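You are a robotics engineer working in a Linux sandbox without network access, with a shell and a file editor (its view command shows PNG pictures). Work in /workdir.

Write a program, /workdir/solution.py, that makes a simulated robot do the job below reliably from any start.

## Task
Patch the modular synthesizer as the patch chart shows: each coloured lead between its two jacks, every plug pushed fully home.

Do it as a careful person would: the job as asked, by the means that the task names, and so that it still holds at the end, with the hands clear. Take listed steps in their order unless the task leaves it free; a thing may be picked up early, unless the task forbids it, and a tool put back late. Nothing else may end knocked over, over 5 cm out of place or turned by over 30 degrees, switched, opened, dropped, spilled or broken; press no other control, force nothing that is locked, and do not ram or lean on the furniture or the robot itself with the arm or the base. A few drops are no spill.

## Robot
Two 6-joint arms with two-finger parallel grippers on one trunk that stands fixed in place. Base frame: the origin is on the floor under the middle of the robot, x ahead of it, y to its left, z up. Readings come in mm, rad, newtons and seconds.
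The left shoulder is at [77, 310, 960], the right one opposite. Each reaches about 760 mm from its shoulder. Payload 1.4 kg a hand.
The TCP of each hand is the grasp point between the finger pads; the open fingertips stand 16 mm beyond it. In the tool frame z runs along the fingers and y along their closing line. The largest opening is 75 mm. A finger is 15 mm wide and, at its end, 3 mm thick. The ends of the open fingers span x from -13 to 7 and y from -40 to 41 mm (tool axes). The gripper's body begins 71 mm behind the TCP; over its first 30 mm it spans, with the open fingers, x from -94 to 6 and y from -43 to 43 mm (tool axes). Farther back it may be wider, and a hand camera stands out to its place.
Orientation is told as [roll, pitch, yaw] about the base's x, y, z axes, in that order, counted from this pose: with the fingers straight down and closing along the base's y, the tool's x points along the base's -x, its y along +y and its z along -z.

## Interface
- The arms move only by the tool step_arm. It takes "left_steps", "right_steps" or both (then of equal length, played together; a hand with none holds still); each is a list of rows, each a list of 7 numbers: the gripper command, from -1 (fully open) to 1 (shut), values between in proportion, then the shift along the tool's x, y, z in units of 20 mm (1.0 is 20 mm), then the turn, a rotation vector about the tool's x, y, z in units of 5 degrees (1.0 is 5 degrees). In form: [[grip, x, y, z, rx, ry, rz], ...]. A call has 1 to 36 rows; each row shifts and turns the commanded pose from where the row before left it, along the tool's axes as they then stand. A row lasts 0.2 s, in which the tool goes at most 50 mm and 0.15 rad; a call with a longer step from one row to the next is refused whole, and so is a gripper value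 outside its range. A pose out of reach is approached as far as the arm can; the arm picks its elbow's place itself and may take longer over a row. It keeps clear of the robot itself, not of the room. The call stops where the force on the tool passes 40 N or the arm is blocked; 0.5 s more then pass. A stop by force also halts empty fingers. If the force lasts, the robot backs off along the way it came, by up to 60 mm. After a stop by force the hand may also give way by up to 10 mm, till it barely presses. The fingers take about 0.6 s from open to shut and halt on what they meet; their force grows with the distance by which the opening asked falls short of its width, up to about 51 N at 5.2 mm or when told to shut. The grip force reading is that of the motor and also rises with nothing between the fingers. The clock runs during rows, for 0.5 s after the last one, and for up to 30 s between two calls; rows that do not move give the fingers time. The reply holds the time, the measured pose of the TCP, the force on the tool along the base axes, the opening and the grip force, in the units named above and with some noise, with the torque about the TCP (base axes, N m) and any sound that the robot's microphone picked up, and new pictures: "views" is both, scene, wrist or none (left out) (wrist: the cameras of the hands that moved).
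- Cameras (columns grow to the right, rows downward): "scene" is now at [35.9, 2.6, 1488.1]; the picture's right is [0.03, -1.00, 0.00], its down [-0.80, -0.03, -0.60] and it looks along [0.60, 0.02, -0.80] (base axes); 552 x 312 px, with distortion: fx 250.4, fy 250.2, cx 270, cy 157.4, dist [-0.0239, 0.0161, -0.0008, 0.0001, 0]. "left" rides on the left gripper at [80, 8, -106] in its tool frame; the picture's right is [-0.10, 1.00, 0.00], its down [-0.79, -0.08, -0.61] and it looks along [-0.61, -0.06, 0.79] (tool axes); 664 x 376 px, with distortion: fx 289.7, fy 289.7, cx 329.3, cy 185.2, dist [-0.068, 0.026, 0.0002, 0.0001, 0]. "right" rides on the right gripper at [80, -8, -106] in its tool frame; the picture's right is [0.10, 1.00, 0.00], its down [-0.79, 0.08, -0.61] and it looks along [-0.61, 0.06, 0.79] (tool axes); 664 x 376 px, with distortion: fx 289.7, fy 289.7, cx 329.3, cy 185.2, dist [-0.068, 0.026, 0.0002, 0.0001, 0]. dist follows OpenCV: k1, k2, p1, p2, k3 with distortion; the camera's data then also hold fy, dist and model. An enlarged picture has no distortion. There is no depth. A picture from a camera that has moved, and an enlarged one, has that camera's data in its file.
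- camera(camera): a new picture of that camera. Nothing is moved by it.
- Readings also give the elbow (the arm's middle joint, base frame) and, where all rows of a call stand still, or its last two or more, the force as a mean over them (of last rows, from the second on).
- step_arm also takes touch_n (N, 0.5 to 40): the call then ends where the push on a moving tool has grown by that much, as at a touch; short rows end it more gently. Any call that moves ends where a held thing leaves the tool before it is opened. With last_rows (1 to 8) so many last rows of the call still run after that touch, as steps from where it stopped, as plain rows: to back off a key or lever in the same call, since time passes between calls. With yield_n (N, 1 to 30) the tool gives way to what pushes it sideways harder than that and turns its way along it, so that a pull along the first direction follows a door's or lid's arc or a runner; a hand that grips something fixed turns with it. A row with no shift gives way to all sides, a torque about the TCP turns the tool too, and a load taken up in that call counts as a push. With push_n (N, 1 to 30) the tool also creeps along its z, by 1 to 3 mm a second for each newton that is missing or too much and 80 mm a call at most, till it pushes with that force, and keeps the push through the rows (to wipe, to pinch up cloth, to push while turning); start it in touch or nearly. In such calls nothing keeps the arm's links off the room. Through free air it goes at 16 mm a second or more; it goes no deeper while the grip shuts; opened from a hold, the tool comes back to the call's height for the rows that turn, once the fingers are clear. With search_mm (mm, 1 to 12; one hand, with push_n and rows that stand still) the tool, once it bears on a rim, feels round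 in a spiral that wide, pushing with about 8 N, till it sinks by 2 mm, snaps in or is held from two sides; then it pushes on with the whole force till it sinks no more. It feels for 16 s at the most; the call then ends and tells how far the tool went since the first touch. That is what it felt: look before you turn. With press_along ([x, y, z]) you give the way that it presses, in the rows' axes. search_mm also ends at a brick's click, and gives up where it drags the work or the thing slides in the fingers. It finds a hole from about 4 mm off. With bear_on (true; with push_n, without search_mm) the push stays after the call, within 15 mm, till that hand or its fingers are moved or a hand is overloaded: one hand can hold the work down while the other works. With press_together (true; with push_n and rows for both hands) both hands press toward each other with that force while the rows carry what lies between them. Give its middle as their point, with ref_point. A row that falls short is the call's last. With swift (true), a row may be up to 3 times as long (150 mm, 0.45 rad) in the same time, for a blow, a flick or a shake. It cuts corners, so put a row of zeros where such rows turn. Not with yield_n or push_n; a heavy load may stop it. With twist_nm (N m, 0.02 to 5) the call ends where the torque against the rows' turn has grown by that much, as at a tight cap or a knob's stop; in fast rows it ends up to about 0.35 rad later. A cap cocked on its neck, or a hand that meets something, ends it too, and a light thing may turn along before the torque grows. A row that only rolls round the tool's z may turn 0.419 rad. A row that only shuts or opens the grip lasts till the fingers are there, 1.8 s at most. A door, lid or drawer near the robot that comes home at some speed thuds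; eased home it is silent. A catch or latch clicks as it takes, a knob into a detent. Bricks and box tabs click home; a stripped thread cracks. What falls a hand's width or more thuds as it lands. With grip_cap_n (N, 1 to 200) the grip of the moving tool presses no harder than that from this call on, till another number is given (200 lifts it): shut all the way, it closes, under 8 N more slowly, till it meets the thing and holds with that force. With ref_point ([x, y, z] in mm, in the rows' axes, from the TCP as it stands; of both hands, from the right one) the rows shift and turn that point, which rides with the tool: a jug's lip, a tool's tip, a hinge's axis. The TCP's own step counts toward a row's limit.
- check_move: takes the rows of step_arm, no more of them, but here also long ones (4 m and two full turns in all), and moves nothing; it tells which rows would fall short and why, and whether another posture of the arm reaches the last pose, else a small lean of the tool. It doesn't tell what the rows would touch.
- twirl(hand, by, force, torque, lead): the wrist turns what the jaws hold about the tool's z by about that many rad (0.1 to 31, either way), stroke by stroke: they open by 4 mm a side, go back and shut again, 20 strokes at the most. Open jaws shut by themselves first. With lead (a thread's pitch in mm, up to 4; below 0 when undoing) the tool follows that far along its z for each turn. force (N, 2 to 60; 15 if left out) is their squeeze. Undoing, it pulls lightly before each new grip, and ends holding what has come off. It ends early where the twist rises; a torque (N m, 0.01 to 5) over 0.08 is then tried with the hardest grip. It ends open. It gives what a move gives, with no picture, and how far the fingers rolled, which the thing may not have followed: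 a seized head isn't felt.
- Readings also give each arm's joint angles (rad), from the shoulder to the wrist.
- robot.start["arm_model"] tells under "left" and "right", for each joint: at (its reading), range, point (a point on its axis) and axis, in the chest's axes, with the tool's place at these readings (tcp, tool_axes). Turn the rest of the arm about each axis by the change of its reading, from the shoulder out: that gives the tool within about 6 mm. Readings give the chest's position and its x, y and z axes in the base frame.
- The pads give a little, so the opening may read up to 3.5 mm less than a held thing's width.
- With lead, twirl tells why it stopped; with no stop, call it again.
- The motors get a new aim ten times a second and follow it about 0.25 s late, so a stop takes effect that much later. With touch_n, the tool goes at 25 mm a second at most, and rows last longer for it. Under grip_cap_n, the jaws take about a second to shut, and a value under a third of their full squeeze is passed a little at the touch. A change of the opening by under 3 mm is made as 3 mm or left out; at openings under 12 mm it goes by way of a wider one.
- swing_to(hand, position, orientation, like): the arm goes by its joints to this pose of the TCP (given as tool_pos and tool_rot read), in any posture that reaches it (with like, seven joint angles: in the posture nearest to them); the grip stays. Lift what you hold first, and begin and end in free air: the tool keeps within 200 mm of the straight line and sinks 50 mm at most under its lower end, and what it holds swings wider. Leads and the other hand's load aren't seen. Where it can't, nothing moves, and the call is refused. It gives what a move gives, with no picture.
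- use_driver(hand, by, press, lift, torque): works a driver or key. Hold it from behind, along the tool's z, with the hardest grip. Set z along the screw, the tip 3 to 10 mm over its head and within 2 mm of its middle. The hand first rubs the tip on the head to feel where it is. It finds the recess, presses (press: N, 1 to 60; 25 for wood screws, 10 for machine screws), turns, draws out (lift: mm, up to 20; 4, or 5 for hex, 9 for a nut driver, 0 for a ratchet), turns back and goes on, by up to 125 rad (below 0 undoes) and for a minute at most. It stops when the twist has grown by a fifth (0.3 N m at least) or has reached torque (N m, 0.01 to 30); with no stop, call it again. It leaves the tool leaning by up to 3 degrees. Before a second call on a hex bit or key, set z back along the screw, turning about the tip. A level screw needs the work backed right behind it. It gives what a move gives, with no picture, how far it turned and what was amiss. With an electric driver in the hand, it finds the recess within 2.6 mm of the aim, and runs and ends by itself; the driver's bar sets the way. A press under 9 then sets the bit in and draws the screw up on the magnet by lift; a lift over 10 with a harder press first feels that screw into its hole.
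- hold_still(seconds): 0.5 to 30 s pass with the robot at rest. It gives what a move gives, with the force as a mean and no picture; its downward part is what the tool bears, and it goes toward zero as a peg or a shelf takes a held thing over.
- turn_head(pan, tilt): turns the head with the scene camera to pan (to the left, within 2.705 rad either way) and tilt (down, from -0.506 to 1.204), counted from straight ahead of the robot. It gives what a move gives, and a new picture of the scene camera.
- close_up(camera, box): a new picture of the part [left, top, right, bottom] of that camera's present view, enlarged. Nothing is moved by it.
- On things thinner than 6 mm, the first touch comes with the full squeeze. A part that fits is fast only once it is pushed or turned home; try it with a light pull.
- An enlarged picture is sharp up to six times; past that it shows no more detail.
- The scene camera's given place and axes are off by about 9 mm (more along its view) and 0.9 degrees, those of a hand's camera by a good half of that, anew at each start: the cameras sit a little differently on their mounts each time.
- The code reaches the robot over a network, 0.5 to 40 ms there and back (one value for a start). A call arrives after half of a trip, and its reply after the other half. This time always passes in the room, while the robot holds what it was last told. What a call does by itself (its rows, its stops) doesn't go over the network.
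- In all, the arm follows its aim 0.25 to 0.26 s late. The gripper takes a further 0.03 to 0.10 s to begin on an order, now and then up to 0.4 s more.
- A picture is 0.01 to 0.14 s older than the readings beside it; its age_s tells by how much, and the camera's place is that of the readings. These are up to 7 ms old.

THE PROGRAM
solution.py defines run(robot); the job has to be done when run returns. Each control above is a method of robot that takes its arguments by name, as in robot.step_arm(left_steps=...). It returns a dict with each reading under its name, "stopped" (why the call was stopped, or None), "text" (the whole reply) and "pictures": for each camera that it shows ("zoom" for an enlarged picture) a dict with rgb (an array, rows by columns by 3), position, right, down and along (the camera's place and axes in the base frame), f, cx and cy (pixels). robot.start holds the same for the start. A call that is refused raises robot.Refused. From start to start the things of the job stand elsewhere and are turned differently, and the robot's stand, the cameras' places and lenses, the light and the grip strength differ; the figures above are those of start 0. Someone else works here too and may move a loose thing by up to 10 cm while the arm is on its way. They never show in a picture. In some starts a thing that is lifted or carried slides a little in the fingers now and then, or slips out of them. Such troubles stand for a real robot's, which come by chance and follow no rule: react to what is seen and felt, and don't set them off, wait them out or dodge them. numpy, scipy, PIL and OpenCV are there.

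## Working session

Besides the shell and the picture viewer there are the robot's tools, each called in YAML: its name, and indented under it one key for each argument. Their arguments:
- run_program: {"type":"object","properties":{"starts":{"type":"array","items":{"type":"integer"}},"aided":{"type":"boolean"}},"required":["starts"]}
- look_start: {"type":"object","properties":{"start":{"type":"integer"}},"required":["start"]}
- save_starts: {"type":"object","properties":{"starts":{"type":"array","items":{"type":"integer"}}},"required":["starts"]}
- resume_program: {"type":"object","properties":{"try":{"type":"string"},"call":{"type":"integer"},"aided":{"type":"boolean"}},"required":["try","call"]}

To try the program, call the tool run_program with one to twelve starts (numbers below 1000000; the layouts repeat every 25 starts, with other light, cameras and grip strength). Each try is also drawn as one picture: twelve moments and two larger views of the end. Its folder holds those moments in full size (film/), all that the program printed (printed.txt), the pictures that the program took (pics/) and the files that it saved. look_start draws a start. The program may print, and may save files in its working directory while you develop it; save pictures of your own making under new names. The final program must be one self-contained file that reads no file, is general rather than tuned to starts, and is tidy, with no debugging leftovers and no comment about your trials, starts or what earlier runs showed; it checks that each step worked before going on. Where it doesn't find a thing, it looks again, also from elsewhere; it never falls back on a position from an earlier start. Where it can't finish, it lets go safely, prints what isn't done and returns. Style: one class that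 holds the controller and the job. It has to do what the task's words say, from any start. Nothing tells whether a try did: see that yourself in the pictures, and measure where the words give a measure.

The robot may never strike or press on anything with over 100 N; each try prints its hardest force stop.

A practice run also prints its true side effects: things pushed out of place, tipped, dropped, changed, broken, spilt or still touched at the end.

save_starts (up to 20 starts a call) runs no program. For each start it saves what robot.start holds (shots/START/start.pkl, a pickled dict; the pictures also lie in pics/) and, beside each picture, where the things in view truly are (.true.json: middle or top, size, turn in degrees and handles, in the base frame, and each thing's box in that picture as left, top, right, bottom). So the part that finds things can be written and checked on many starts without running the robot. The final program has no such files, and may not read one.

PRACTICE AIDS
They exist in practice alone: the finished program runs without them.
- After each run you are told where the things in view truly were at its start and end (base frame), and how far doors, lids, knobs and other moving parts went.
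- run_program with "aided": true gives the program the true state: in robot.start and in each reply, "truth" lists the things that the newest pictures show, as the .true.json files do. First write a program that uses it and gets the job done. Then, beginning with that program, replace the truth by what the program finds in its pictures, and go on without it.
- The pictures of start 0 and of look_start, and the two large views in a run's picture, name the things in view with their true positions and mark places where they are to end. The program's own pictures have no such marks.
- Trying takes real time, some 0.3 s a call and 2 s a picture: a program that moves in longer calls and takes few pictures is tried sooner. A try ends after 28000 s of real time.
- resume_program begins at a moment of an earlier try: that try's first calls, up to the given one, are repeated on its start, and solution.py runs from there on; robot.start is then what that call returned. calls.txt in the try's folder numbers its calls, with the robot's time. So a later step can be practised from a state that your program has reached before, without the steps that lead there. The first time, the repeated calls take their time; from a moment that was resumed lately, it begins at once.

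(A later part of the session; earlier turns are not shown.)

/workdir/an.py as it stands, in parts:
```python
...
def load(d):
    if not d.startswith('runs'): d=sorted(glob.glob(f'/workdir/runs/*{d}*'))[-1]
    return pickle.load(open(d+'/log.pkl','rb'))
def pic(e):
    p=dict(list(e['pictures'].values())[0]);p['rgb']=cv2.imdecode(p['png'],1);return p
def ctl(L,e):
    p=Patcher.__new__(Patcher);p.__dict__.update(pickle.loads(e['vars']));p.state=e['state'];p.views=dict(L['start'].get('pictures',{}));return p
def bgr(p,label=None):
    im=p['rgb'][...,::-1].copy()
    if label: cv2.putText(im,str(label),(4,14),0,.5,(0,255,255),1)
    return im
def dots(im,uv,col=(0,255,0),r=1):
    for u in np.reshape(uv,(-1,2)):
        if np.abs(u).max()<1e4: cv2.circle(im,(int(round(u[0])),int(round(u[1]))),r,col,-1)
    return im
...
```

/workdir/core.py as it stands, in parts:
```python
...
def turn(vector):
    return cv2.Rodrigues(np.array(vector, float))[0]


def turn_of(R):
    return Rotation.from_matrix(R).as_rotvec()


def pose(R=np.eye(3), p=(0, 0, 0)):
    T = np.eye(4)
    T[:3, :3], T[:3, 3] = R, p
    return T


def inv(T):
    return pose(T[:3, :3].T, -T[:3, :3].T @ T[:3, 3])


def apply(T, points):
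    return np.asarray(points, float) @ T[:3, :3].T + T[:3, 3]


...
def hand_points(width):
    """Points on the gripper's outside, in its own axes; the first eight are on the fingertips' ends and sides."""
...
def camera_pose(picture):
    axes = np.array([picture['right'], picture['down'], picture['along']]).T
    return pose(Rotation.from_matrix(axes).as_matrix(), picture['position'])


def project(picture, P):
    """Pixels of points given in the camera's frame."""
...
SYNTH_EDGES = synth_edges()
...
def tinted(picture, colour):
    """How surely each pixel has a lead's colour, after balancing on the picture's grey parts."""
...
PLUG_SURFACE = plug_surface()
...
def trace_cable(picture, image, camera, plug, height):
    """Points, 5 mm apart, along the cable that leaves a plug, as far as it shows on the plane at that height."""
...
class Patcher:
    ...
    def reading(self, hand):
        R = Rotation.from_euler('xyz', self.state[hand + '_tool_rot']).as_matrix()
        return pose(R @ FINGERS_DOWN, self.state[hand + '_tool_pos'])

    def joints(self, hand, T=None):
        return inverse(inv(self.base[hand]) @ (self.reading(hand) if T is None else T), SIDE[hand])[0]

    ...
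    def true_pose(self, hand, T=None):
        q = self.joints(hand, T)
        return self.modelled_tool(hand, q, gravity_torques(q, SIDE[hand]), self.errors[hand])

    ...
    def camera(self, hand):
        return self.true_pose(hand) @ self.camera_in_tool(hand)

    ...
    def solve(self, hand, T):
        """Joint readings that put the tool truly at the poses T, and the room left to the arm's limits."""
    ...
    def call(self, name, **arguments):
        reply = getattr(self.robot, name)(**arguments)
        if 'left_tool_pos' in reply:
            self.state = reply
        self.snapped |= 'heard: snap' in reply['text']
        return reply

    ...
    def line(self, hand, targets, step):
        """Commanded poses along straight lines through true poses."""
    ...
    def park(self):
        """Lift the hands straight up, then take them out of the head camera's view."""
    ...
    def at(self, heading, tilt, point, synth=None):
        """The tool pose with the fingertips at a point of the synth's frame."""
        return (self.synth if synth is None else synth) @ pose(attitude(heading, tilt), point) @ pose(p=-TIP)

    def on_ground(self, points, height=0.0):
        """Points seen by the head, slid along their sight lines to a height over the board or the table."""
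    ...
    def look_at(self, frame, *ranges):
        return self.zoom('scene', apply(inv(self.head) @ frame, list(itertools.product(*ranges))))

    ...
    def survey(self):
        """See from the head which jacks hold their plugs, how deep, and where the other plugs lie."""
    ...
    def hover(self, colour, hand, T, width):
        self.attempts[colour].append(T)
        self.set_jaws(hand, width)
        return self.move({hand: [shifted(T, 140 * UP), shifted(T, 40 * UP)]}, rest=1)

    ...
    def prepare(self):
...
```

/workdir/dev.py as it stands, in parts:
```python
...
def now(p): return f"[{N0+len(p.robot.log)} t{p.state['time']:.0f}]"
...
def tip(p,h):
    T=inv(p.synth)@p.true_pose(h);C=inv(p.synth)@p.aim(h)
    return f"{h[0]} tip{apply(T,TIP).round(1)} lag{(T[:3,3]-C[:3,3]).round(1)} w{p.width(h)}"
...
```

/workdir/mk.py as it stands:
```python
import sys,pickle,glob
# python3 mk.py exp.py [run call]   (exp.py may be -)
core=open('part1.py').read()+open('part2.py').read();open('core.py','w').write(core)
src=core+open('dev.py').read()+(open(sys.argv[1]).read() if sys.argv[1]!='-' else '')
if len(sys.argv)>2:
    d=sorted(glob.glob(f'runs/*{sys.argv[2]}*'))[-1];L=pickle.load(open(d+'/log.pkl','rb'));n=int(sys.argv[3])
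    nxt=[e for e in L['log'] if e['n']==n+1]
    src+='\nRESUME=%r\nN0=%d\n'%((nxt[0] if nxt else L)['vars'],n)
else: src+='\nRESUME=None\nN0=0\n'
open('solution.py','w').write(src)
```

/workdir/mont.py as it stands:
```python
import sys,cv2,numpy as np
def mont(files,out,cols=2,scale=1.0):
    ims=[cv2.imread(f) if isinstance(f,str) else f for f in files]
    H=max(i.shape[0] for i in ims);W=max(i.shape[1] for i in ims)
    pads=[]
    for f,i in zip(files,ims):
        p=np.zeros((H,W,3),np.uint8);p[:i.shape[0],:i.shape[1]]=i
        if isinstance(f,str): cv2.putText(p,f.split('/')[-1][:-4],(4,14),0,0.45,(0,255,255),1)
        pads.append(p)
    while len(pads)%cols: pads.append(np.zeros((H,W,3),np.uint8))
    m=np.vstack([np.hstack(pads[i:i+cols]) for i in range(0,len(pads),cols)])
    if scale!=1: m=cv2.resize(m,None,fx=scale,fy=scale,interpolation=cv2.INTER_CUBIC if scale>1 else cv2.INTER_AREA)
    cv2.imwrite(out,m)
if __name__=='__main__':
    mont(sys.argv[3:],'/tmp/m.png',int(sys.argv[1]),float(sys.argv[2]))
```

View /tmp/m.png

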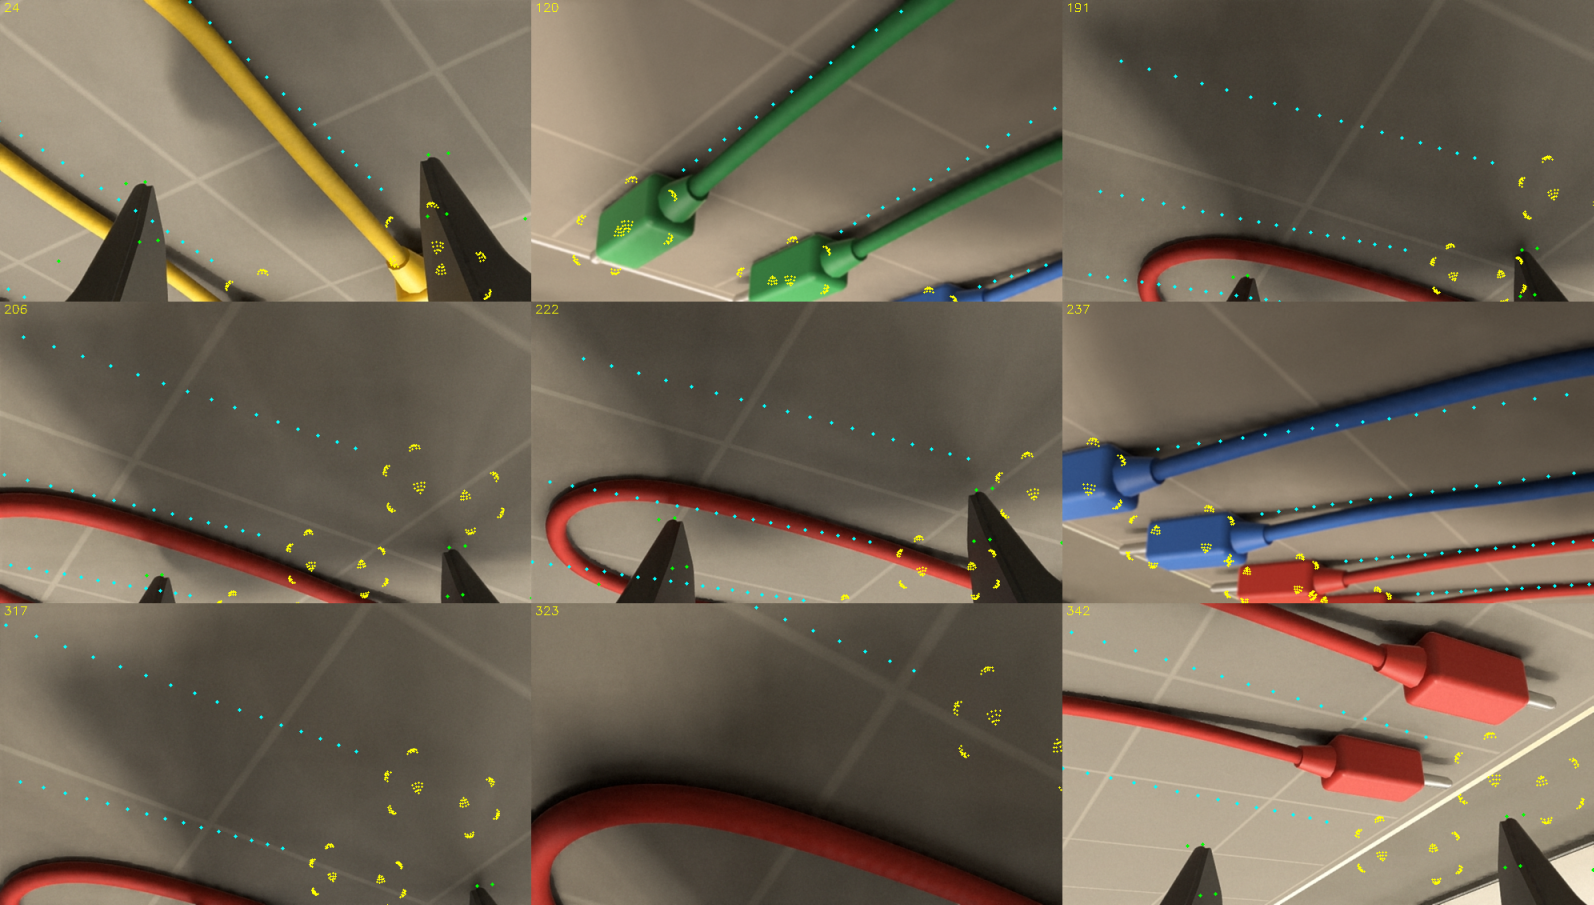

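```bash
cd /workdir && python3 - <<'E'
exec(open('an.py').read())
L=load('022_start6')
p0=ctl(L,L['log'][0])
for e in L['log']:
    if e['n'] in (24,120,191,200,206,222,231,237,311,317,323,332,342):
        p=ctl(L,e);h=e['kw']['camera'];P=pic(e)
        D=inv(p.reading(h)@p0.mount[h])@camera_pose(P)
        print(e['n'],D[:3,3],np.degrees(turn_of(D[:3,:3])),p.reading(h)[:3,3],e['state'][h+'_elbow'])
e=[e for e in L['log'] if e['n']==190][0];print(e['text'][:1500])
e=[e for e in L['log'] if e['n']==191][0];print(e['text'][:1500]);print(e['truth'])
E
grep -n "^19[0-3]\|^34[0-2]" runs/022_start6/calls.txt | cut -c1-300
```

```text
24 [-0.53  0.62  0.37] [-0.03  0.   -0.03] [644.3 240.8 807.3] [313.0, 284.0, 1081.9]
120 [ 0.36 -0.01 -0.06] [-0.05 -0.08  0.07] [658.5 -78.1 809.9] [308.9, -215.9, 1065.1]
191 [-0.24  0.16  0.56] [ 0.04 -0.08 -0.12] [649.1 150.1 823.9] [316.9, 254.9, 1068.9]
200 [0.19 0.06 0.24] [ 0.01 -0.07  0.  ] [606.9 144.2 814.5] [307.0, 231.0, 1078.0]
206 [-0.51  0.28  0.57] [ 0.05 -0.08 -0.11] [663.8 150.  823.4] [317.9, 257.1, 1066.0]
222 [-0.31  0.55  0.65] [ 0.02 -0.03 -0.04] [641.8 155.  812.6] [316.1, 256.9, 1069.8]
231 [0.01 0.11 0.35] [ 0.01  0.02 -0.01] [597.  142.7 809.4] [302.9, 232.1, 1083.9]
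237 [ 0.02 -0.3  -0.29] [-0.1  -0.14  0.03] [645.8   3.5 808.7] [312.9, -192.9, 1032.2]
311 [ 0.2   0.08 -0.12] [0.04 0.01 0.05] [611.4 139.7 816.2] [309.1, 230.3, 1073.1]
317 [-0.22  0.26  0.57] [ 0.03 -0.12 -0.08] [664.3 150.5 833.9] [318.0, 255.1, 1066.0]
323 [0.33 1.05 0.96] [ 0.02 -0.13  0.  ] [675.2 101.2 862.2] [315.8, 236.9, 1062.0]
332 [-0.06 -0.16 -0.38] [-0.01  0.02 -0.03] [619.8 139.9 829.6] [307.9, 231.0, 1074.1]
342 [0.02 0.52 0.38] [ 0.05 -0.13 -0.06] [656.8 150.6 816.3] [312.0, 260.8, 1080.0]
time: 251.9
left_tool_pos: [649.1, 150.1, 823.9]
left_tool_rot: [0.1, -0.688, -1.089]
left_ft_force: [-4.2, 0.0, -2.5]
left_moment: [0.03, -0.1, 0.06]
left_gripper_width: 54.0
left_grasp_force: 0.1
left_joint angles: [0.173, 1.147, 0.0, 0.766, 0.686, 1.114, -0.75]
left_elbow: [316.9, 254.9, 1068.9]
right_tool_pos: [290.0, -443.0, 962.6]
right_tool_rot: [0.021, -0.181, -0.014]
right_ft_force: [-2.5, 1.9, -0.7]
right_moment: [0.03, -0.04, -0.02]
right_gripper_width: 0.0
right_grasp_force: 19.1
right_joint angles: [-0.543, 0.007, 0.0, 1.871, 1.117, 1.461, -0.522]
right_elbow: [78.9, -310.9, 1224.1]
left joints allow a turn about the tool's z of: [1.222, -0.524]
chest position: [-0.2, 0.1, 959.9]
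chest axes: [[1.0, 0.0, 0.0], [0.0, 1.0, 0.0], [0.0, 0.0, 1.0]]
head pan, tilt: [0.0, 0.922]
2.87 times; it has an f, cx and cy of its own
[{'name': 'red patch lead', 'centre': [625.0, 125.0, 752.0], 'corners': [[687.0, 147.0, 755.0], [578.0, 142.0, 751.0], [580.0, 110.0, 751.0], [687.0, 103.0, 755.0]], 'top_z': 755.0}, {'name': 'patch plug', 'centre': [711.0, 147.0, 755.0], 'size': [12.0, 12.0, 51.0], 'yaw': -90.0, 'tilt': 90, 'foot_top_z': [749.0, 761.0]}, {'name': 'patch plug', 'centre': [711.0, 103.0, 755.0], 'size': [12.0, 12.0, 51.0], 'yaw': -90.0, 'tilt': 90, 'foot_top_z': [749.0, 761.0]}, {'name': 'yellow patch lead', 'centre': [360.0, 182.0, 778.0], 'corners': [[422.0, 199.0, 783.0], [312.0, 195.0, 770.0], [315.0, 166.0, 771.0], [421.0, 166.0, 783.0]], 'top_z': 784.0}, {'name': 'patch plug', 'centre': [445.0, 165.0, 783.0], 'size': [12.0, 12.0, 51.0], 'yaw': 89.0, 'tilt': 90, 'foot_top_z': [777.0, 789.0]}, {'name': 'patch plug', 'centre': [446.0, 198.0, 783.0], 'size': [12.0, 12.0, 51.0], 'yaw': 88.0, 'tilt': 90, 'foot_top_z': [777.0, 789.0]}, {'name': 'green patch lead', 'centre': [368.0, 52.0, 777.0], 'corners': [[328.0, 62.0, 764.0], [326.0, 48.0, 770.0], [416.0, 1.0, 783.0], [419.0, 99.0, 782.0]], 'top_z': 783.0}, {'name': 'patch plug', 'centre': [443.0, 99.0, 783.0], 'size': [12.0, 12.0, 51.0], 'yaw': 89.0, 'tilt': 91, 'foot_top_z': [776.0, 789.0]}, {'name': 'patch plug', 'centre': [440.0, 0.0, 783.0], 'size': [12.0, 12.0, 51.0], 'yaw': 88.0, 'tilt': 91, 'foot_top_z': [776.0, 789.0]}, {'name': 'blue patch lead', 'centre': [625.0, 35.0, 752.0], 'corners': [[687.0, 57.0, 755.0], [578.0, 46.0, 751.0], [579.0, 19.0, 751.0], [687.0, 13.0, 755.0]], 'top_z': 755.0}, {'name': 'patch plug', 'centre': [710.0, 57.0, 755.0], 'size': [12.0, 12.0, 51.0], 'yaw': -90.0, 'tilt':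 90, 'foot_top_z': [749.0, 761.0]}, {'name': 'patch plug', 'centre': [710.0, 13.0, 755.0], 'size': [12.0, 12.0, 51.0], 'yaw': -90.0, 'tilt': 90, 'foot_top_z': [749.0, 761.0]}, {'name': 'synthesizer work board', 'centre': [536.0, 80.0, 744.0], 'size': [420.0, 440.0, 9.0], 'yaw': -90.0, 'tilt': 0, 'foot_top_z': [740.0, 749.0]}, {'name': 'modular synthesizer', 'centre': [497.0, 81.0, 791.0], 'size': [354.0, 87.0, 85.0], 'yaw': -92.0, 'tilt': 0, 'foot_top_z': [749.0, 834.0]}, {'name': 'patch chart', 'centre': [948.0, 46.0, 873.0], 'size': [420.0, 193.0, 265.0], 'yaw': -95.0, 'tilt': 0, 'foot_top_z': [740.0, 1005.0]}, {'name': 'teal t-shirt', 'centre': [752.0, 520.0, 751.0], 'corners': [[911.0, 657.0, 747.0], [588.0, 661.0, 753.0], [590.0, 378.0, 750.0], [909.0, 382.0, 766.0]], 'top_z': 773.0, 'own_corners': [[595.0, 474.0, 749.0], [595.0, 566.0, 750.0], [697.0, 620.0, 750.0], [697.0, 419.0, 750.0]], 'lies_open': 0.28, 'neck': [569.0, 520.0, 742.0]}]
190:190 251.9 s step_arm
191:191 251.9 s close_up
192:192 253.1 s step_arm
193:193 254.0 s step_arm
340:340 473.8 s close_up
341:341 477.1 s step_arm
342:342 477.1 s close_up
```

View /workdir/runs/022_start6/film.png

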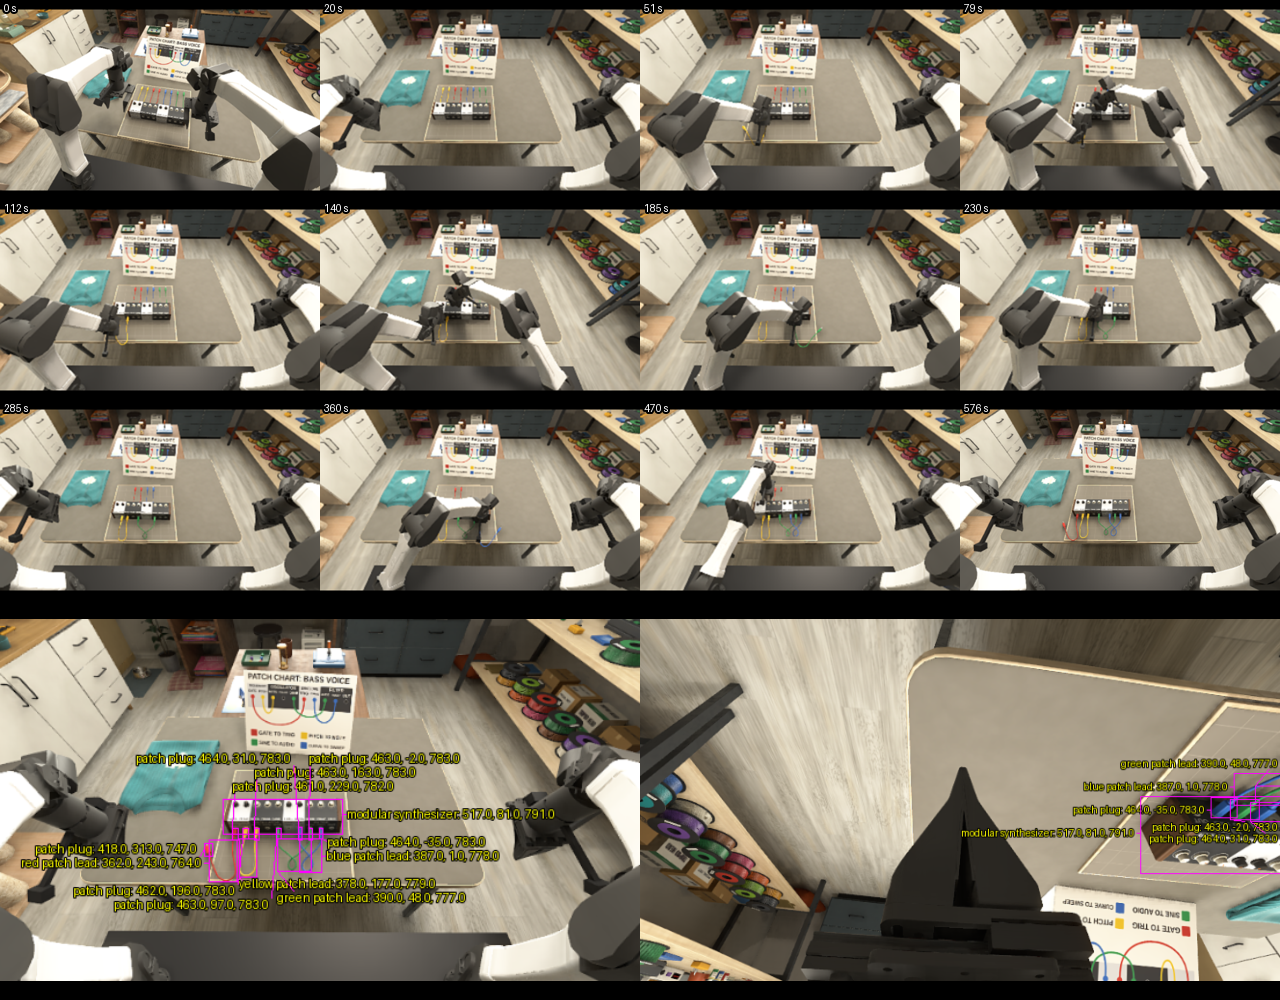

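```bash
cd /workdir && cat > e2.py <<'E'
def job(p):
    p.prepare();p.survey()
    h='left'
    for hd,tilt,pt in ((-60,33,(195,69,-2)),(-54,36,(205,12,-2)),(-54,39,(204,57,-2))):
        T=p.at(hd,tilt,pt)
        print('slack',p.solve(h,T)[1])
        p.hover('red',h,T,54)
        for k in range(2):
            print(now(p),tip(p,h),p.joints(h),p.joints(h,p.command[h]),p.state[h+'_ft_force'])
            p.call('camera',camera=h)
            p.look_at(p.synth,(0,330),(-100,330),(0,200))
            if k==0: p.call('hold_still',seconds=1.5)
        p.park()
E
python3 mk.py e2.py
```

```text
(no output)
```

run_program:
  starts: [6]
  aided: true

```text
start 6: the program ran to its end; ended at 49 s after 43 calls; force stops 0; side effects: none; picture: runs/023_start6/film.png
truly, at the start (base frame, mm): red patch lead middle [625.0, 125.0, 752.0]; patch plug middle [710.0, 147.0, 755.0], turned -90.0 degrees; patch plug middle [710.0, 103.0, 755.0], turned -90.0 degrees; yellow patch lead middle [625.0, 215.0, 752.0]; patch plug middle [710.0, 237.0, 755.0], turned -90.0 degrees; patch plug middle [710.0, 193.0, 755.0], turned -90.0 degrees; green patch lead middle [625.0, -55.0, 752.0]; patch plug middle [710.0, -33.0, 755.0], turned -90.0 degrees; patch plug middle [710.0, -77.0, 755.0], turned -90.0 degrees; blue patch lead middle [625.0, 35.0, 752.0]; patch plug middle [710.0, 57.0, 755.0], turned -90.0 degrees; patch plug middle [710.0, 13.0, 755.0], turned -90.0 degrees; modular synthesizer middle [492.0, 80.0, 791.0], turned -90.0 degrees; synthesizer work board middle [535.0, 80.0, 744.0], turned -90.0 degrees
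truly, at the end (base frame, mm): red patch lead middle [625.0, 125.0, 752.0]; patch plug middle [710.0, 147.0, 755.0], turned -90.0 degrees; patch plug middle [710.0, 103.0, 755.0], turned -90.0 degrees; yellow patch lead middle [625.0, 215.0, 752.0]; patch plug middle [710.0, 237.0, 755.0], turned -90.0 degrees; patch plug middle [710.0, 193.0, 755.0], turned -90.0 degrees; green patch lead middle [625.0, -55.0, 752.0]; patch plug middle [710.0, -33.0, 755.0], turned -90.0 degrees; patch plug middle [710.0, -77.0, 755.0], turned -90.0 degrees; blue patch lead middle [625.0, 35.0, 752.0]; patch plug middle [710.0, 57.0, 755.0], turned -90.0 degrees; patch plug middle [710.0, 13.0, 755.0], turned -90.0 degrees; modular synthesizer middle [492.0, 80.0, 791.0], turned -90.0 degrees
t8]   synth by right [ 4.1 -8.3  0.8] [ 1.2  0.8 -0.5] 
[12 t11]   synth by left [-3.1  4.3  0.2] [ 0.3 -0.1  0.3] 
[13 t11]   synth by right [-1.   2.3 -0.4] [0.2 0.3 0.1] 
[15 t14]   synth by left [-0.9 -3.6  3.5] [-0.5 -0.   0. ] 
[16 t14]   synth by right [ 3.2 -1.3 -0.8] [0.2 0.1 0.4] 
[18 t16]   synth by left [-0.  -0.3 -3.9] [-0.2  0.7 -0.2] 
[19 t16]   synth by right [-0.  -1.9 -1.4] [-0.2  0.9 -0.3] 
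[19 t16] ARMS True {'red': [0, 5], 'yellow': [1, 2], 'green': [4, 7], 'blue': [6, 8]} [444.93  91.09 753.27] [array([ 0.32, -1.02,  0.99,  7.08,  1.78, -1.45]), array([-0.4 , -0.96,  2.59, -2.13,  0.87, -1.08])]
[22 t20] SURVEY True synth [ 0.03 -0.04] -0.0 true (array([450.,  80.]), np.float64(0.0))
     red [261.5  23.7   2. ] hd0 pitch-0.0 TRUE [260.  23.   2.] hd0 tilt90 err [1.5 0.7 0. ]
     red [262.3  67.5   2. ] hd0 pitch-0.0 TRUE [260.  67.   2.] hd0 tilt90 err [2.3 0.5 0. ]
     yellow [259.8 157.3   2. ] hd0 pitch-0.0 TRUE [260. 157.   2.] hd0 tilt90 err [-0.2  0.3  0. ]
     yellow [261.1 113.4   2. ] hd0 pitch-0.0 TRUE [260. 113.   2.] hd0 tilt90 err [1.1 0.4 0. ]
     green [ 263.2 -113.     2. ] hd0 pitch-0.0 TRUE [ 260. -113.    2.] hd0 tilt90 err [3.2 0.  0. ]
     green [ 263.4 -156.8    2. ] hd0 pitch-0.0 TRUE [ 260. -157.    2.] hd0 tilt90 err [3.4 0.2 0. ]
     blue [263.7 -22.2   2. ] hd0 pitch-0.0 TRUE [260. -23.   2.] hd0 tilt90 err [3.7 0.8 0. ]
     blue [263.9 -66.1   2. ] hd0 pitch-0.0 TRUE [260. -67.   2.] hd0 tilt90 err [3.9 0.9 0. ]
slack 0.24339474566992977
[23 t24] l tip[179.7  70.6  21.9] lag[-14.7   1.3 -15.9] w54.0 [ 0.17  1.08  0.93  0.63  1.12 -0.76] [ 0.17  1.09  0.86  0.65  1.11 -0.76] [-4.2, 0.8, -2.4]
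[26 t26] l tip[182.6  70.2  25.2] lag[-11.9   1.  -12.7] w54.0 [ 0.17  1.08  0.93  0.63  1.12 -0.76] [ 0.17  1.09  0.86  0.65  1.11 -0.76] [-3.1, 1.6, -2.0]
slack 0.22297166255033346
[30 t34] l tip[191.8  17.8  18.7] lag[-12.7   5.6 -19. ] w54.0 [ 0.26  1.11  0.91  0.5   1.17 -0.55] [ 0.27  1.12  0.84  0.52  1.16 -0.55] [-4.7, 0.8, -3.0]
[33 t36] l tip[194.4  16.9  22.3] lag[-10.1   4.6 -15.5] w54.0 [ 0.26  1.11  0.9   0.51  1.17 -0.55] [ 0.27  1.12  0.84  0.52  1.16 -0.55] [-2.5, 1.0, -1.7]
slack 0.40872149524177703
[37 t44] l tip[207.3  59.3  43.2] lag[3.1 2.2 5.1] w54.0 [ 0.17  1.01  1.04  0.4   1.09 -0.62] [ 0.17  1.02  1.05  0.4   1.09 -0.62] [-3.9, 0.5, 0.5]
[40 t46] l tip[207.2  59.2  43.1] lag[3.  2.1 5.1] w54.0 [ 0.17  1.01  1.04  0.4   1.09 -0.62] [ 0.17  1.02  1.05  0.4   1.09 -0.62] [-4.0, 0.0, 0.5]
```

```bash
cd /workdir && python3 - <<'E'
exec(open('an.py').read())
L=load('023_start6')
ims=[]
for e in L['log']:
    if e['n'] in (24,25,31,32,38,39):
        p=ctl(L,e);c=e['kw']['camera'];P=pic(e);im=bgr(P,e['n']);h='left'
        cam=p.camera(h) if c=='left' else p.head
        for col,l in p.loose.items():
            for T in l:
                dots(im,project(P,apply(inv(cam)@T,PLUG_SURFACE[::16])),(0,255,255))
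        dots(im,project(P,apply(inv(cam)@p.synth,SYNTH_EDGES[::3,:3])),(255,0,255),1)
        dots(im,project(P,apply(inv(cam)@p.true_pose(h),hand_points(56))),(0,255,0),2)
        ims.append(im)
mont(ims,'/tmp/m.png',2,1.2)
E
```

```text
(no output)
```

View /tmp/m.png

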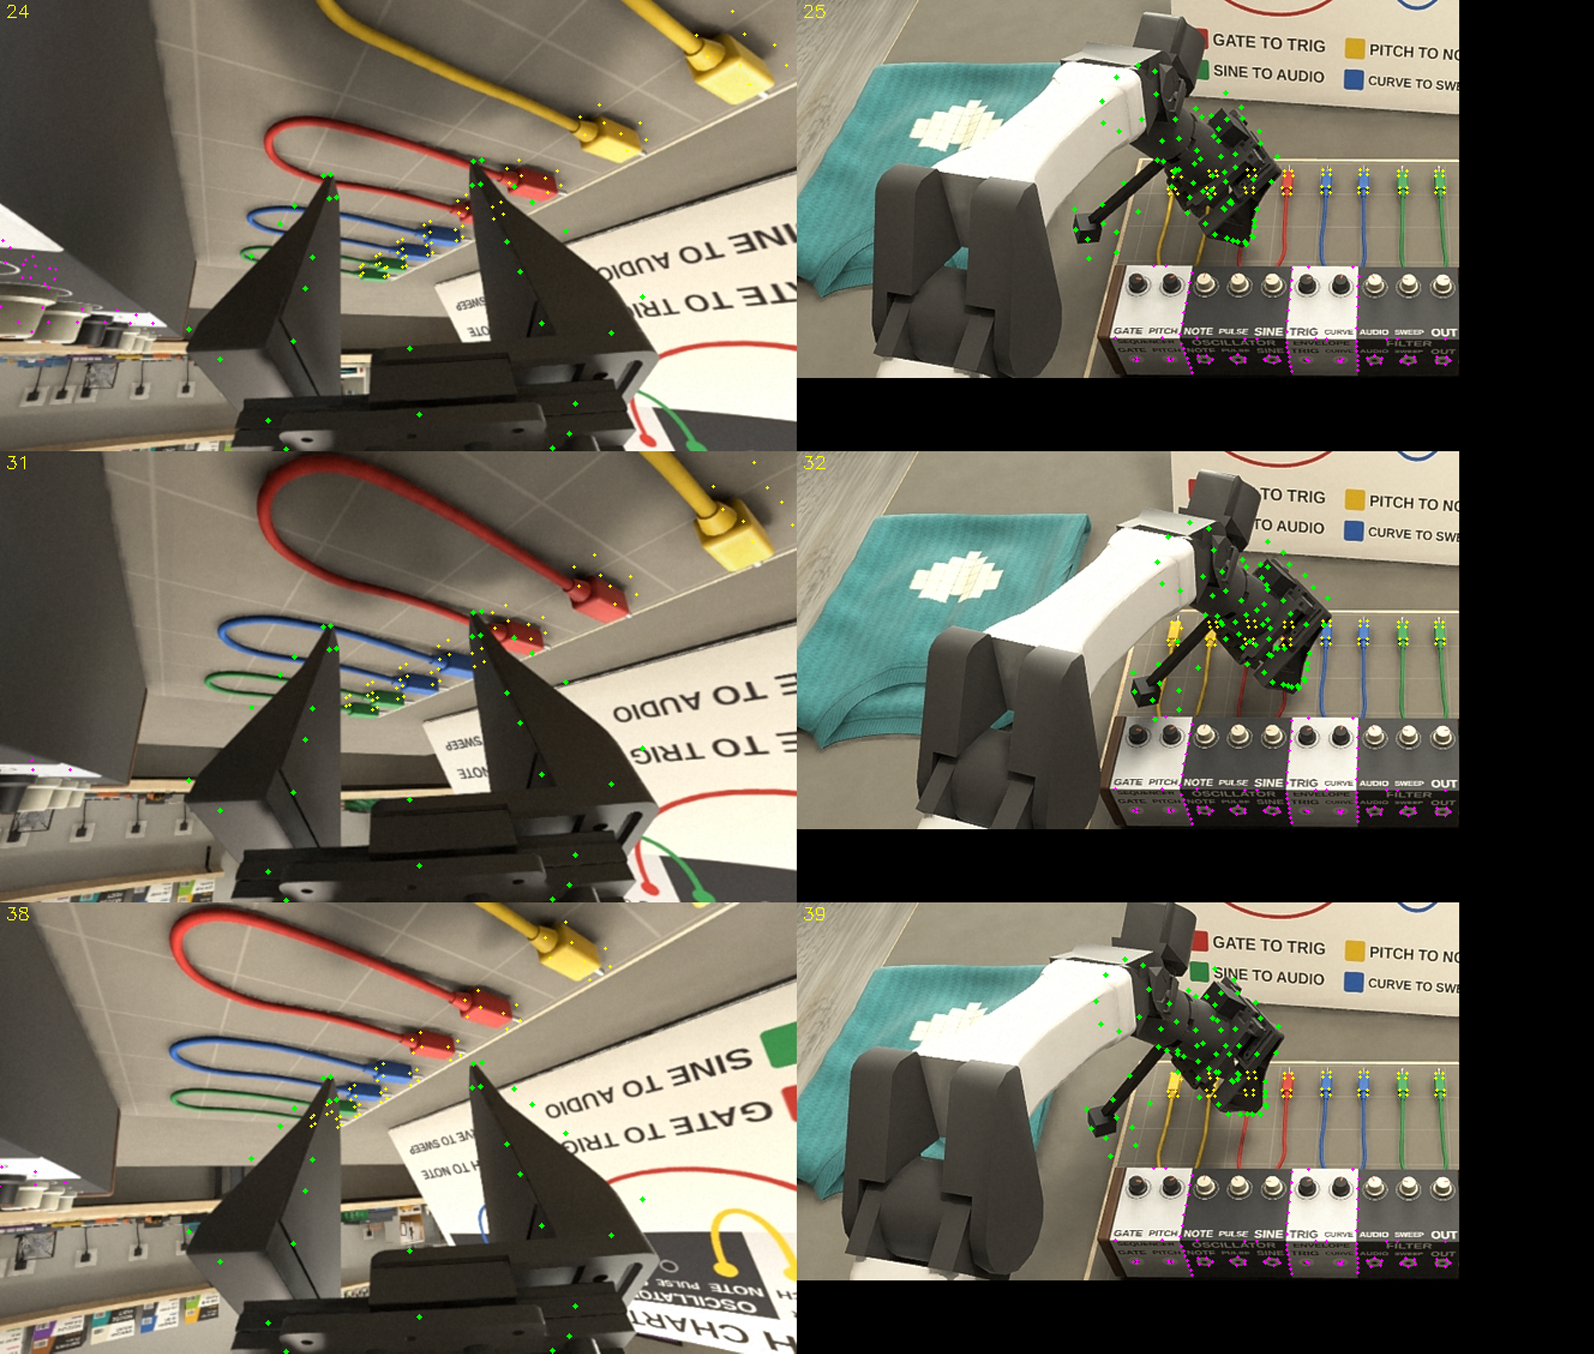

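```bash
cd /workdir && cat > /tmp/f1.py <<'E'
exec(open('an.py').read())
from scipy.optimize import minimize
L=load('022_start6');E={e['n']:e for e in L['log']}
for n in (23,119,190,199,205,214,221,236,316,322,331,341):
    e=E[n];p=ctl(L,E[n+1]);p.state=e['state'];h='right' if n in(119,236) else 'left'
    print(n,'read',p.joints(h),'cmd',p.joints(h,p.command[h]),'lag',p.reading(h)[:3,3]-p.command[h][:3,3],len(e['kw'][h+'_steps']),round(e['state']['time']-E[n-1]['state']['time'],1))
p=ctl(L,E[191]);ov=pic(E[189]);T=p.loose['red'][0]
cab=trace_cable(ov,tinted(ov,'red'),p.head,T,p.board[2,3]);cab=p.on_ground(cab,2)
cab=np.r_[[apply(T,[-37,0,0])],cab]
print(apply(inv(p.synth),cab)[::4])
def render(P,cam):
    im=np.zeros((P['rgb'].shape[0]//2,P['rgb'].shape[1]//2),np.float32);c=apply(inv(cam),cab);uv=project(P,c)/2
    for a,b,z in zip(uv,uv[1:],c[:,2]):
        if z>10: cv2.line(im,tuple(np.int32(np.clip(a,-3e3,3e3)*8)),tuple(np.int32(np.clip(b,-3e3,3e3)*8)),1,max(1,int(round(2*P['f']/z))),shift=3)
    for T in p.loose['red']:
        cv2.fillConvexPoly(im,cv2.convexHull(np.int32(np.clip(project(P,apply(inv(cam)@T,PLUG_SURFACE))/2,-3e3,3e3))),1)
    return im
ims=[];rng=np.random.default_rng(0)
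for n in (191,206,222,317,323,342):
    e=E[n];q=ctl(L,e);P=pic(e);m=cv2.resize(tinted(P,'red'),None,fx=.5,fy=.5,interpolation=cv2.INTER_AREA);cam0=q.camera('left');tool=q.true_pose('left');mt=inv(tool)@cam0
    def cam(x): return pose(turn(x[:3]*0.001)@tool[:3,:3],tool[:3,3]+x[3:])@mt
    best=None
    def cost(x,s):
        r=render(P,cam(x))[:m.shape[0],:m.shape[1]];d=cv2.GaussianBlur(r-m[:r.shape[0],:r.shape[1]],(0,0),s);return (d**2).sum()/(cv2.GaussianBlur(m,(0,0),s)**2).sum()+(x[:3]**2).sum()*2e-5
    X=[np.r_[0,0,0,rng.uniform(-70,70,3)] for _ in range(1500)];X.sort(key=lambda x:cost(x,10))
    R=[]
    for x in X[:4]:
        for s in (8,3): x=minimize(cost,x,args=(s,),method='Nelder-Mead',options=dict(maxfev=300,initial_simplex=x+np.r_[np.zeros((1,6)),np.diag([20,20,20,6,6,6])])).x
        R.append((cost(x,3),x))
    c,x=min(R,key=lambda r:r[0]);print(n,round(c,2),x)
    im=bgr(P,n);dots(im,project(P,apply(inv(cam(x)),cab)),(0,255,255),2);ims.append(im)
mont(ims,'/tmp/m.png',3,0.7)
E
python3 /tmp/f1.py
```

```text
23 read [ 0.07  1.09  0.9   0.62  1.35 -0.38] cmd [ 0.06  1.08  0.86  0.62  1.34 -0.39] lag [-12.21   0.4  -19.1 ] 15 4.7
119 read [ 0.32  1.17  0.83  0.41  1.42 -0.13] cmd [ 0.32  1.16  0.86  0.4   1.42 -0.14] lag [2.39 2.48 4.03] 17 4.8
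190 read [ 0.17  1.15  0.76  0.69  1.12 -0.75] cmd [ 0.17  1.13  0.79  0.68  1.11 -0.76] lag [ 2.31  0.03 -2.79] 16 4.5
199 read [0.27 1.11 0.8  0.8  1.62 0.29] cmd [0.27 1.1  0.8  0.79 1.62 0.29] lag [-3.9   0.75 -7.04] 15 4.3
205 read [ 0.17  1.16  0.76  0.6   1.12 -0.64] cmd [ 0.16  1.15  0.76  0.6   1.12 -0.64] lag [-1.37 -1.1  -5.45] 16 4.4
214 read [ 0.25  1.19  0.57  0.64  1.17 -0.56] cmd [ 0.25  1.19  0.57  0.64  1.17 -0.56] lag [0. 0. 0.] 17 5.0
221 read [ 0.17  1.15  0.8   0.69  1.12 -0.76] cmd [ 0.17  1.13  0.79  0.68  1.11 -0.76] lag [ -4.99   4.93 -14.09] 16 4.5
236 read [ 0.4   1.3   0.61  0.46  1.16 -0.37] cmd [ 0.4   1.31  0.6   0.47  1.16 -0.37] lag [ 0.89 -1.46  2.88] 19 5.2
316 read [ 0.17  1.16  0.72  0.65  1.16 -0.64] cmd [ 0.18  1.19  0.68  0.69  1.16 -0.65] lag [3.16 2.15 5.99] 16 4.4
322 read [ 0.24  1.17  0.64  0.6   1.16 -0.56] cmd [ 0.24  1.22  0.64  0.62  1.15 -0.57] lag [10.91 -2.43 32.41] 17 4.6
331 read [0.27 1.13 0.72 0.82 1.62 0.29] cmd [0.27 1.15 0.71 0.84 1.62 0.29] lag [4.17 0.37 7.91] 15 4.3
341 read [ 0.16  1.1   0.93  0.46  1.08 -0.63] cmd [ 0.15  1.08  0.93  0.46  1.08 -0.63] lag [ -3.48  -0.47 -13.22] 12 3.6
[[232.05  27.86   2.  ]
 [215.58  27.57  -2.  ]
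 [195.61  25.85  -2.  ]
 [175.62  24.47  -2.  ]
 [155.69  22.75  -2.  ]]
191 0.45 [-11.78  39.9   24.63 -21.21 -14.33 -19.61]
206 0.32 [ -1.08  67.39  46.46 -12.   -26.86 -23.91]
222 0.71 [ -7.09  64.39  30.02 -17.07 -34.8  -18.98]
317 0.35 [  2.75  10.95   7.36 -20.14 -17.34 -30.02]
323 0.42 [ -0.03  13.27   9.82  -6.53  -7.52 -46.89]
342 0.26 [ 14.18 -30.19 -24.7   15.39   0.63  20.08]
```

View /tmp/m.png

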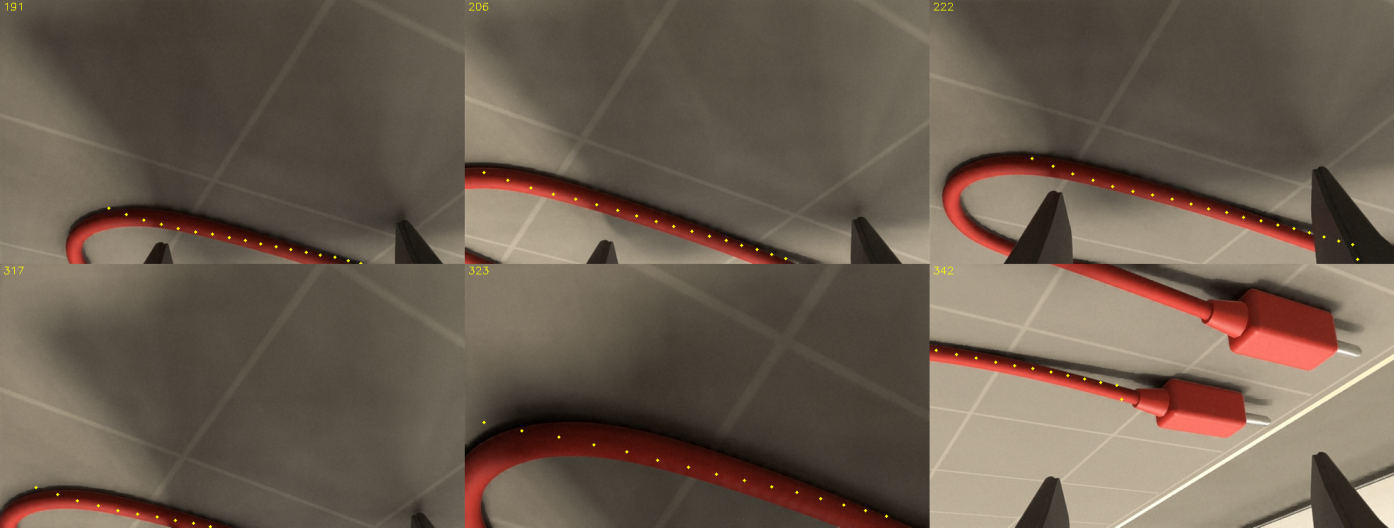

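```bash
cd /workdir && python3 - <<'E'
exec(open('an.py').read())
L=load('022_start6');E={e['n']:e for e in L['log']}
Ts=[ctl(L,E[n]).attempts['red'][-1].tolist() for n in (191,323,342)]
open('e2.py','w').write('''
TT=%r
def job(p):
    p.prepare();p.survey()
    h='left'
    for T in TT:
        T=np.array(T)
        print('slack',p.solve(h,T)[1])
        p.hover('red',h,T,54)
        for k in range(6):
            r=p.call('camera',camera=h);P=r['pictures'][h]
            print(now(p),p.state['time'],tip(p,h),p.joints(h),p.joints(h,p.command[h]),p.state[h+'_ft_force'],P['position'],P['age_s'])
            if k<4: time.sleep(0.12)
            elif k<5: p.call('hold_still',seconds=1.5)
        p.park()
'''%Ts)
print(np.round(E[190]['kw']['left_steps'],2))
E
python3 mk.py e2.py
```

```text
[[-0.44 -1.44 -1.35  0.6   0.54 -0.4   0.9 ]
 [-0.44 -1.49 -1.19  0.69  0.52 -0.39  0.9 ]
 [-0.44 -1.53 -1.02  0.78  0.5  -0.38  0.91]
 [-0.44 -1.55 -0.84  0.86  0.48 -0.38  0.91]
 [-0.44 -1.57 -0.66  0.94  0.47 -0.38  0.91]
 [-0.44 -1.57 -0.48  1.    0.45 -0.38  0.91]
 [-0.44 -1.56 -0.3   1.06  0.44 -0.38  0.92]
 [-0.44 -1.53 -0.13  1.11  0.43 -0.38  0.92]
 [-0.44 -1.49  0.04  1.16  0.42 -0.38  0.92]
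 [-0.44 -1.43  0.21  1.19  0.41 -0.37  0.92]
 [-0.44 -1.36  0.36  1.22  0.4  -0.37  0.93]
 [-0.44 -1.    0.26  1.18  0.39 -0.37  0.93]
 [-0.44  0.8   0.16  1.34 -0.   -0.    0.  ]
 [-0.44  1.05 -0.11  1.29  0.    0.   -0.  ]
 [-0.44  1.05 -0.11  1.29 -0.   -0.    0.  ]
 [-0.44  0.    0.    0.    0.    0.    0.  ]]
```

run_program:
  starts: [6]
  aided: true

```text
start 6: the program ran to its end; ended at 50 s after 49 calls; force stops 0; side effects: none; picture: runs/024_start6/film.png
truly, at the start (base frame, mm): red patch lead middle [625.0, 125.0, 752.0]; patch plug middle [710.0, 147.0, 755.0], turned -90.0 degrees; patch plug middle [710.0, 103.0, 755.0], turned -90.0 degrees; yellow patch lead middle [625.0, 215.0, 752.0]; patch plug middle [710.0, 237.0, 755.0], turned -90.0 degrees; patch plug middle [710.0, 193.0, 755.0], turned -90.0 degrees; green patch lead middle [625.0, -55.0, 752.0]; patch plug middle [710.0, -33.0, 755.0], turned -90.0 degrees; patch plug middle [710.0, -77.0, 755.0], turned -90.0 degrees; blue patch lead middle [625.0, 35.0, 752.0]; patch plug middle [710.0, 57.0, 755.0], turned -90.0 degrees; patch plug middle [710.0, 13.0, 755.0], turned -90.0 degrees; modular synthesizer middle [492.0, 80.0, 791.0], turned -90.0 degrees; synthesizer work board middle [535.0, 80.0, 744.0], turned -90.0 degrees
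truly, at the end (base frame, mm): red patch lead middle [625.0, 125.0, 752.0]; patch plug middle [710.0, 147.0, 755.0], turned -90.0 degrees; patch plug middle [710.0, 103.0, 755.0], turned -90.0 degrees; yellow patch lead middle [625.0, 215.0, 752.0]; patch plug middle [710.0, 237.0, 755.0], turned -90.0 degrees; patch plug middle [710.0, 193.0, 755.0], turned -90.0 degrees; green patch lead middle [625.0, -55.0, 752.0]; patch plug middle [710.0, -33.0, 755.0], turned -90.0 degrees; patch plug middle [710.0, -77.0, 755.0], turned -90.0 degrees; blue patch lead middle [625.0, 35.0, 752.0]; patch plug middle [710.0, 57.0, 755.0], turned -90.0 degrees; patch plug middle [710.0, 13.0, 755.0], turned -90.0 degrees; modular synthesizer middle [493.0, 80.0, 791.0], turned -90.0 degrees
.75] [-11.5, 1.5, -0.2] [576.7 262.3 851.4] 0.036
[30 t26] 26.5 l tip[193.2  66.1  30. ] lag[-7.5  0.3 -7.9] w54.0 [ 0.18  1.12  0.84  0.66  1.12 -0.75] [ 0.17  1.13  0.79  0.68  1.11 -0.75] [-4.8, 1.5, -1.0] [576.9 262.2 851.7] 0.032
slack 0.09147872896440219
[33 t34] 34.0 l tip[225.9  21.7  46.8] lag[4.1 0.9 8.4] w54.0 [ 0.24  1.17  0.71  0.57  1.15 -0.56] [ 0.24  1.22  0.64  0.63  1.16 -0.57] [-10.6, 2.2, -1.4] [592.6 212.4 857.9] 0.045
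[34 t34] 34.0 l tip[225.9  21.7  46.8] lag[4.1 0.9 8.4] w54.0 [ 0.24  1.17  0.71  0.57  1.15 -0.56] [ 0.24  1.22  0.64  0.63  1.16 -0.57] [-10.6, 2.2, -1.4] [589.2 213.3 855.2] 0.028
[35 t34] 34.0 l tip[225.9  21.7  46.8] lag[4.1 0.9 8.4] w54.0 [ 0.24  1.17  0.71  0.57  1.15 -0.56] [ 0.24  1.22  0.64  0.63  1.16 -0.57] [-10.6, 2.2, -1.4] [587.7 213.6 855.1] 0.045
[36 t34] 34.0 l tip[225.9  21.7  46.8] lag[4.1 0.9 8.4] w54.0 [ 0.24  1.17  0.71  0.57  1.15 -0.56] [ 0.24  1.22  0.64  0.63  1.16 -0.57] [-10.6, 2.2, -1.4] [585.7 214.6 852.4] 0.018
[37 t34] 34.0 l tip[225.9  21.7  46.8] lag[4.1 0.9 8.4] w54.0 [ 0.24  1.17  0.71  0.57  1.15 -0.56] [ 0.24  1.22  0.64  0.63  1.16 -0.57] [-10.6, 2.2, -1.4] [583.  214.7 849.4] 0.035
[39 t37] 36.6 l tip[219.   23.3  41.5] lag[-2.5  2.5  3.3] w54.0 [ 0.24  1.18  0.71  0.59  1.15 -0.56] [ 0.24  1.22  0.64  0.63  1.16 -0.57] [-11.6, 3.3, 0.0] [587.6 213.7 854.6] 0.031
slack 0.29702324615592657
[42 t44] 44.1 l tip[209.8  69.6  29. ] lag[-7.1  4.5 -9.1] w54.0 [ 0.15  1.08  0.96  0.46  1.08 -0.63] [ 0.15  1.08  0.93  0.46  1.08 -0.63] [-1.7, -1.6, -1.5] [579.  263.7 839.2] 0.043
[43 t44] 44.1 l tip[209.8  69.6  29. ] lag[-7.1  4.5 -9.1] w54.0 [ 0.15  1.08  0.96  0.46  1.08 -0.63] [ 0.15  1.08  0.93  0.46  1.08 -0.63] [-1.7, -1.6, -1.5] [583.6 261.1 841.7] 0.036
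[44 t44] 44.1 l tip[209.8  69.6  29. ] lag[-7.1  4.5 -9.1] w54.0 [ 0.15  1.08  0.96  0.46  1.08 -0.63] [ 0.15  1.08  0.93  0.46  1.08 -0.63] [-1.7, -1.6, -1.5] [585.9 261.7 844.2] 0.02
[45 t44] 44.1 l tip[209.8  69.6  29. ] lag[-7.1  4.5 -9.1] w54.0 [ 0.15  1.08  0.96  0.46  1.08 -0.63] [ 0.15  1.08  0.93  0.46  1.08 -0.63] [-1.7, -1.6, -1.5] [585.9 261.7 844.3] 0.026
[46 t44] 44.1 l tip[209.8  69.6  29. ] lag[-7.1  4.5 -9.1] w54.0 [ 0.15  1.08  0.96  0.46  1.08 -0.63] [ 0.15  1.08  0.93  0.46  1.08 -0.63] [-1.7, -1.6, -1.5] [585.9 261.7 844.3] 0.043
[48 t47] 46.7 l tip[217.3  67.4  35.5] lag[ 0.2  2.3 -2.7] w54.0 [ 0.15  1.08  0.93  0.46  1.09 -0.63] [ 0.15  1.08  0.93  0.46  1.08 -0.63] [-1.6, 1.0, 0.3] [586.  261.7 844.3] 0.039
```

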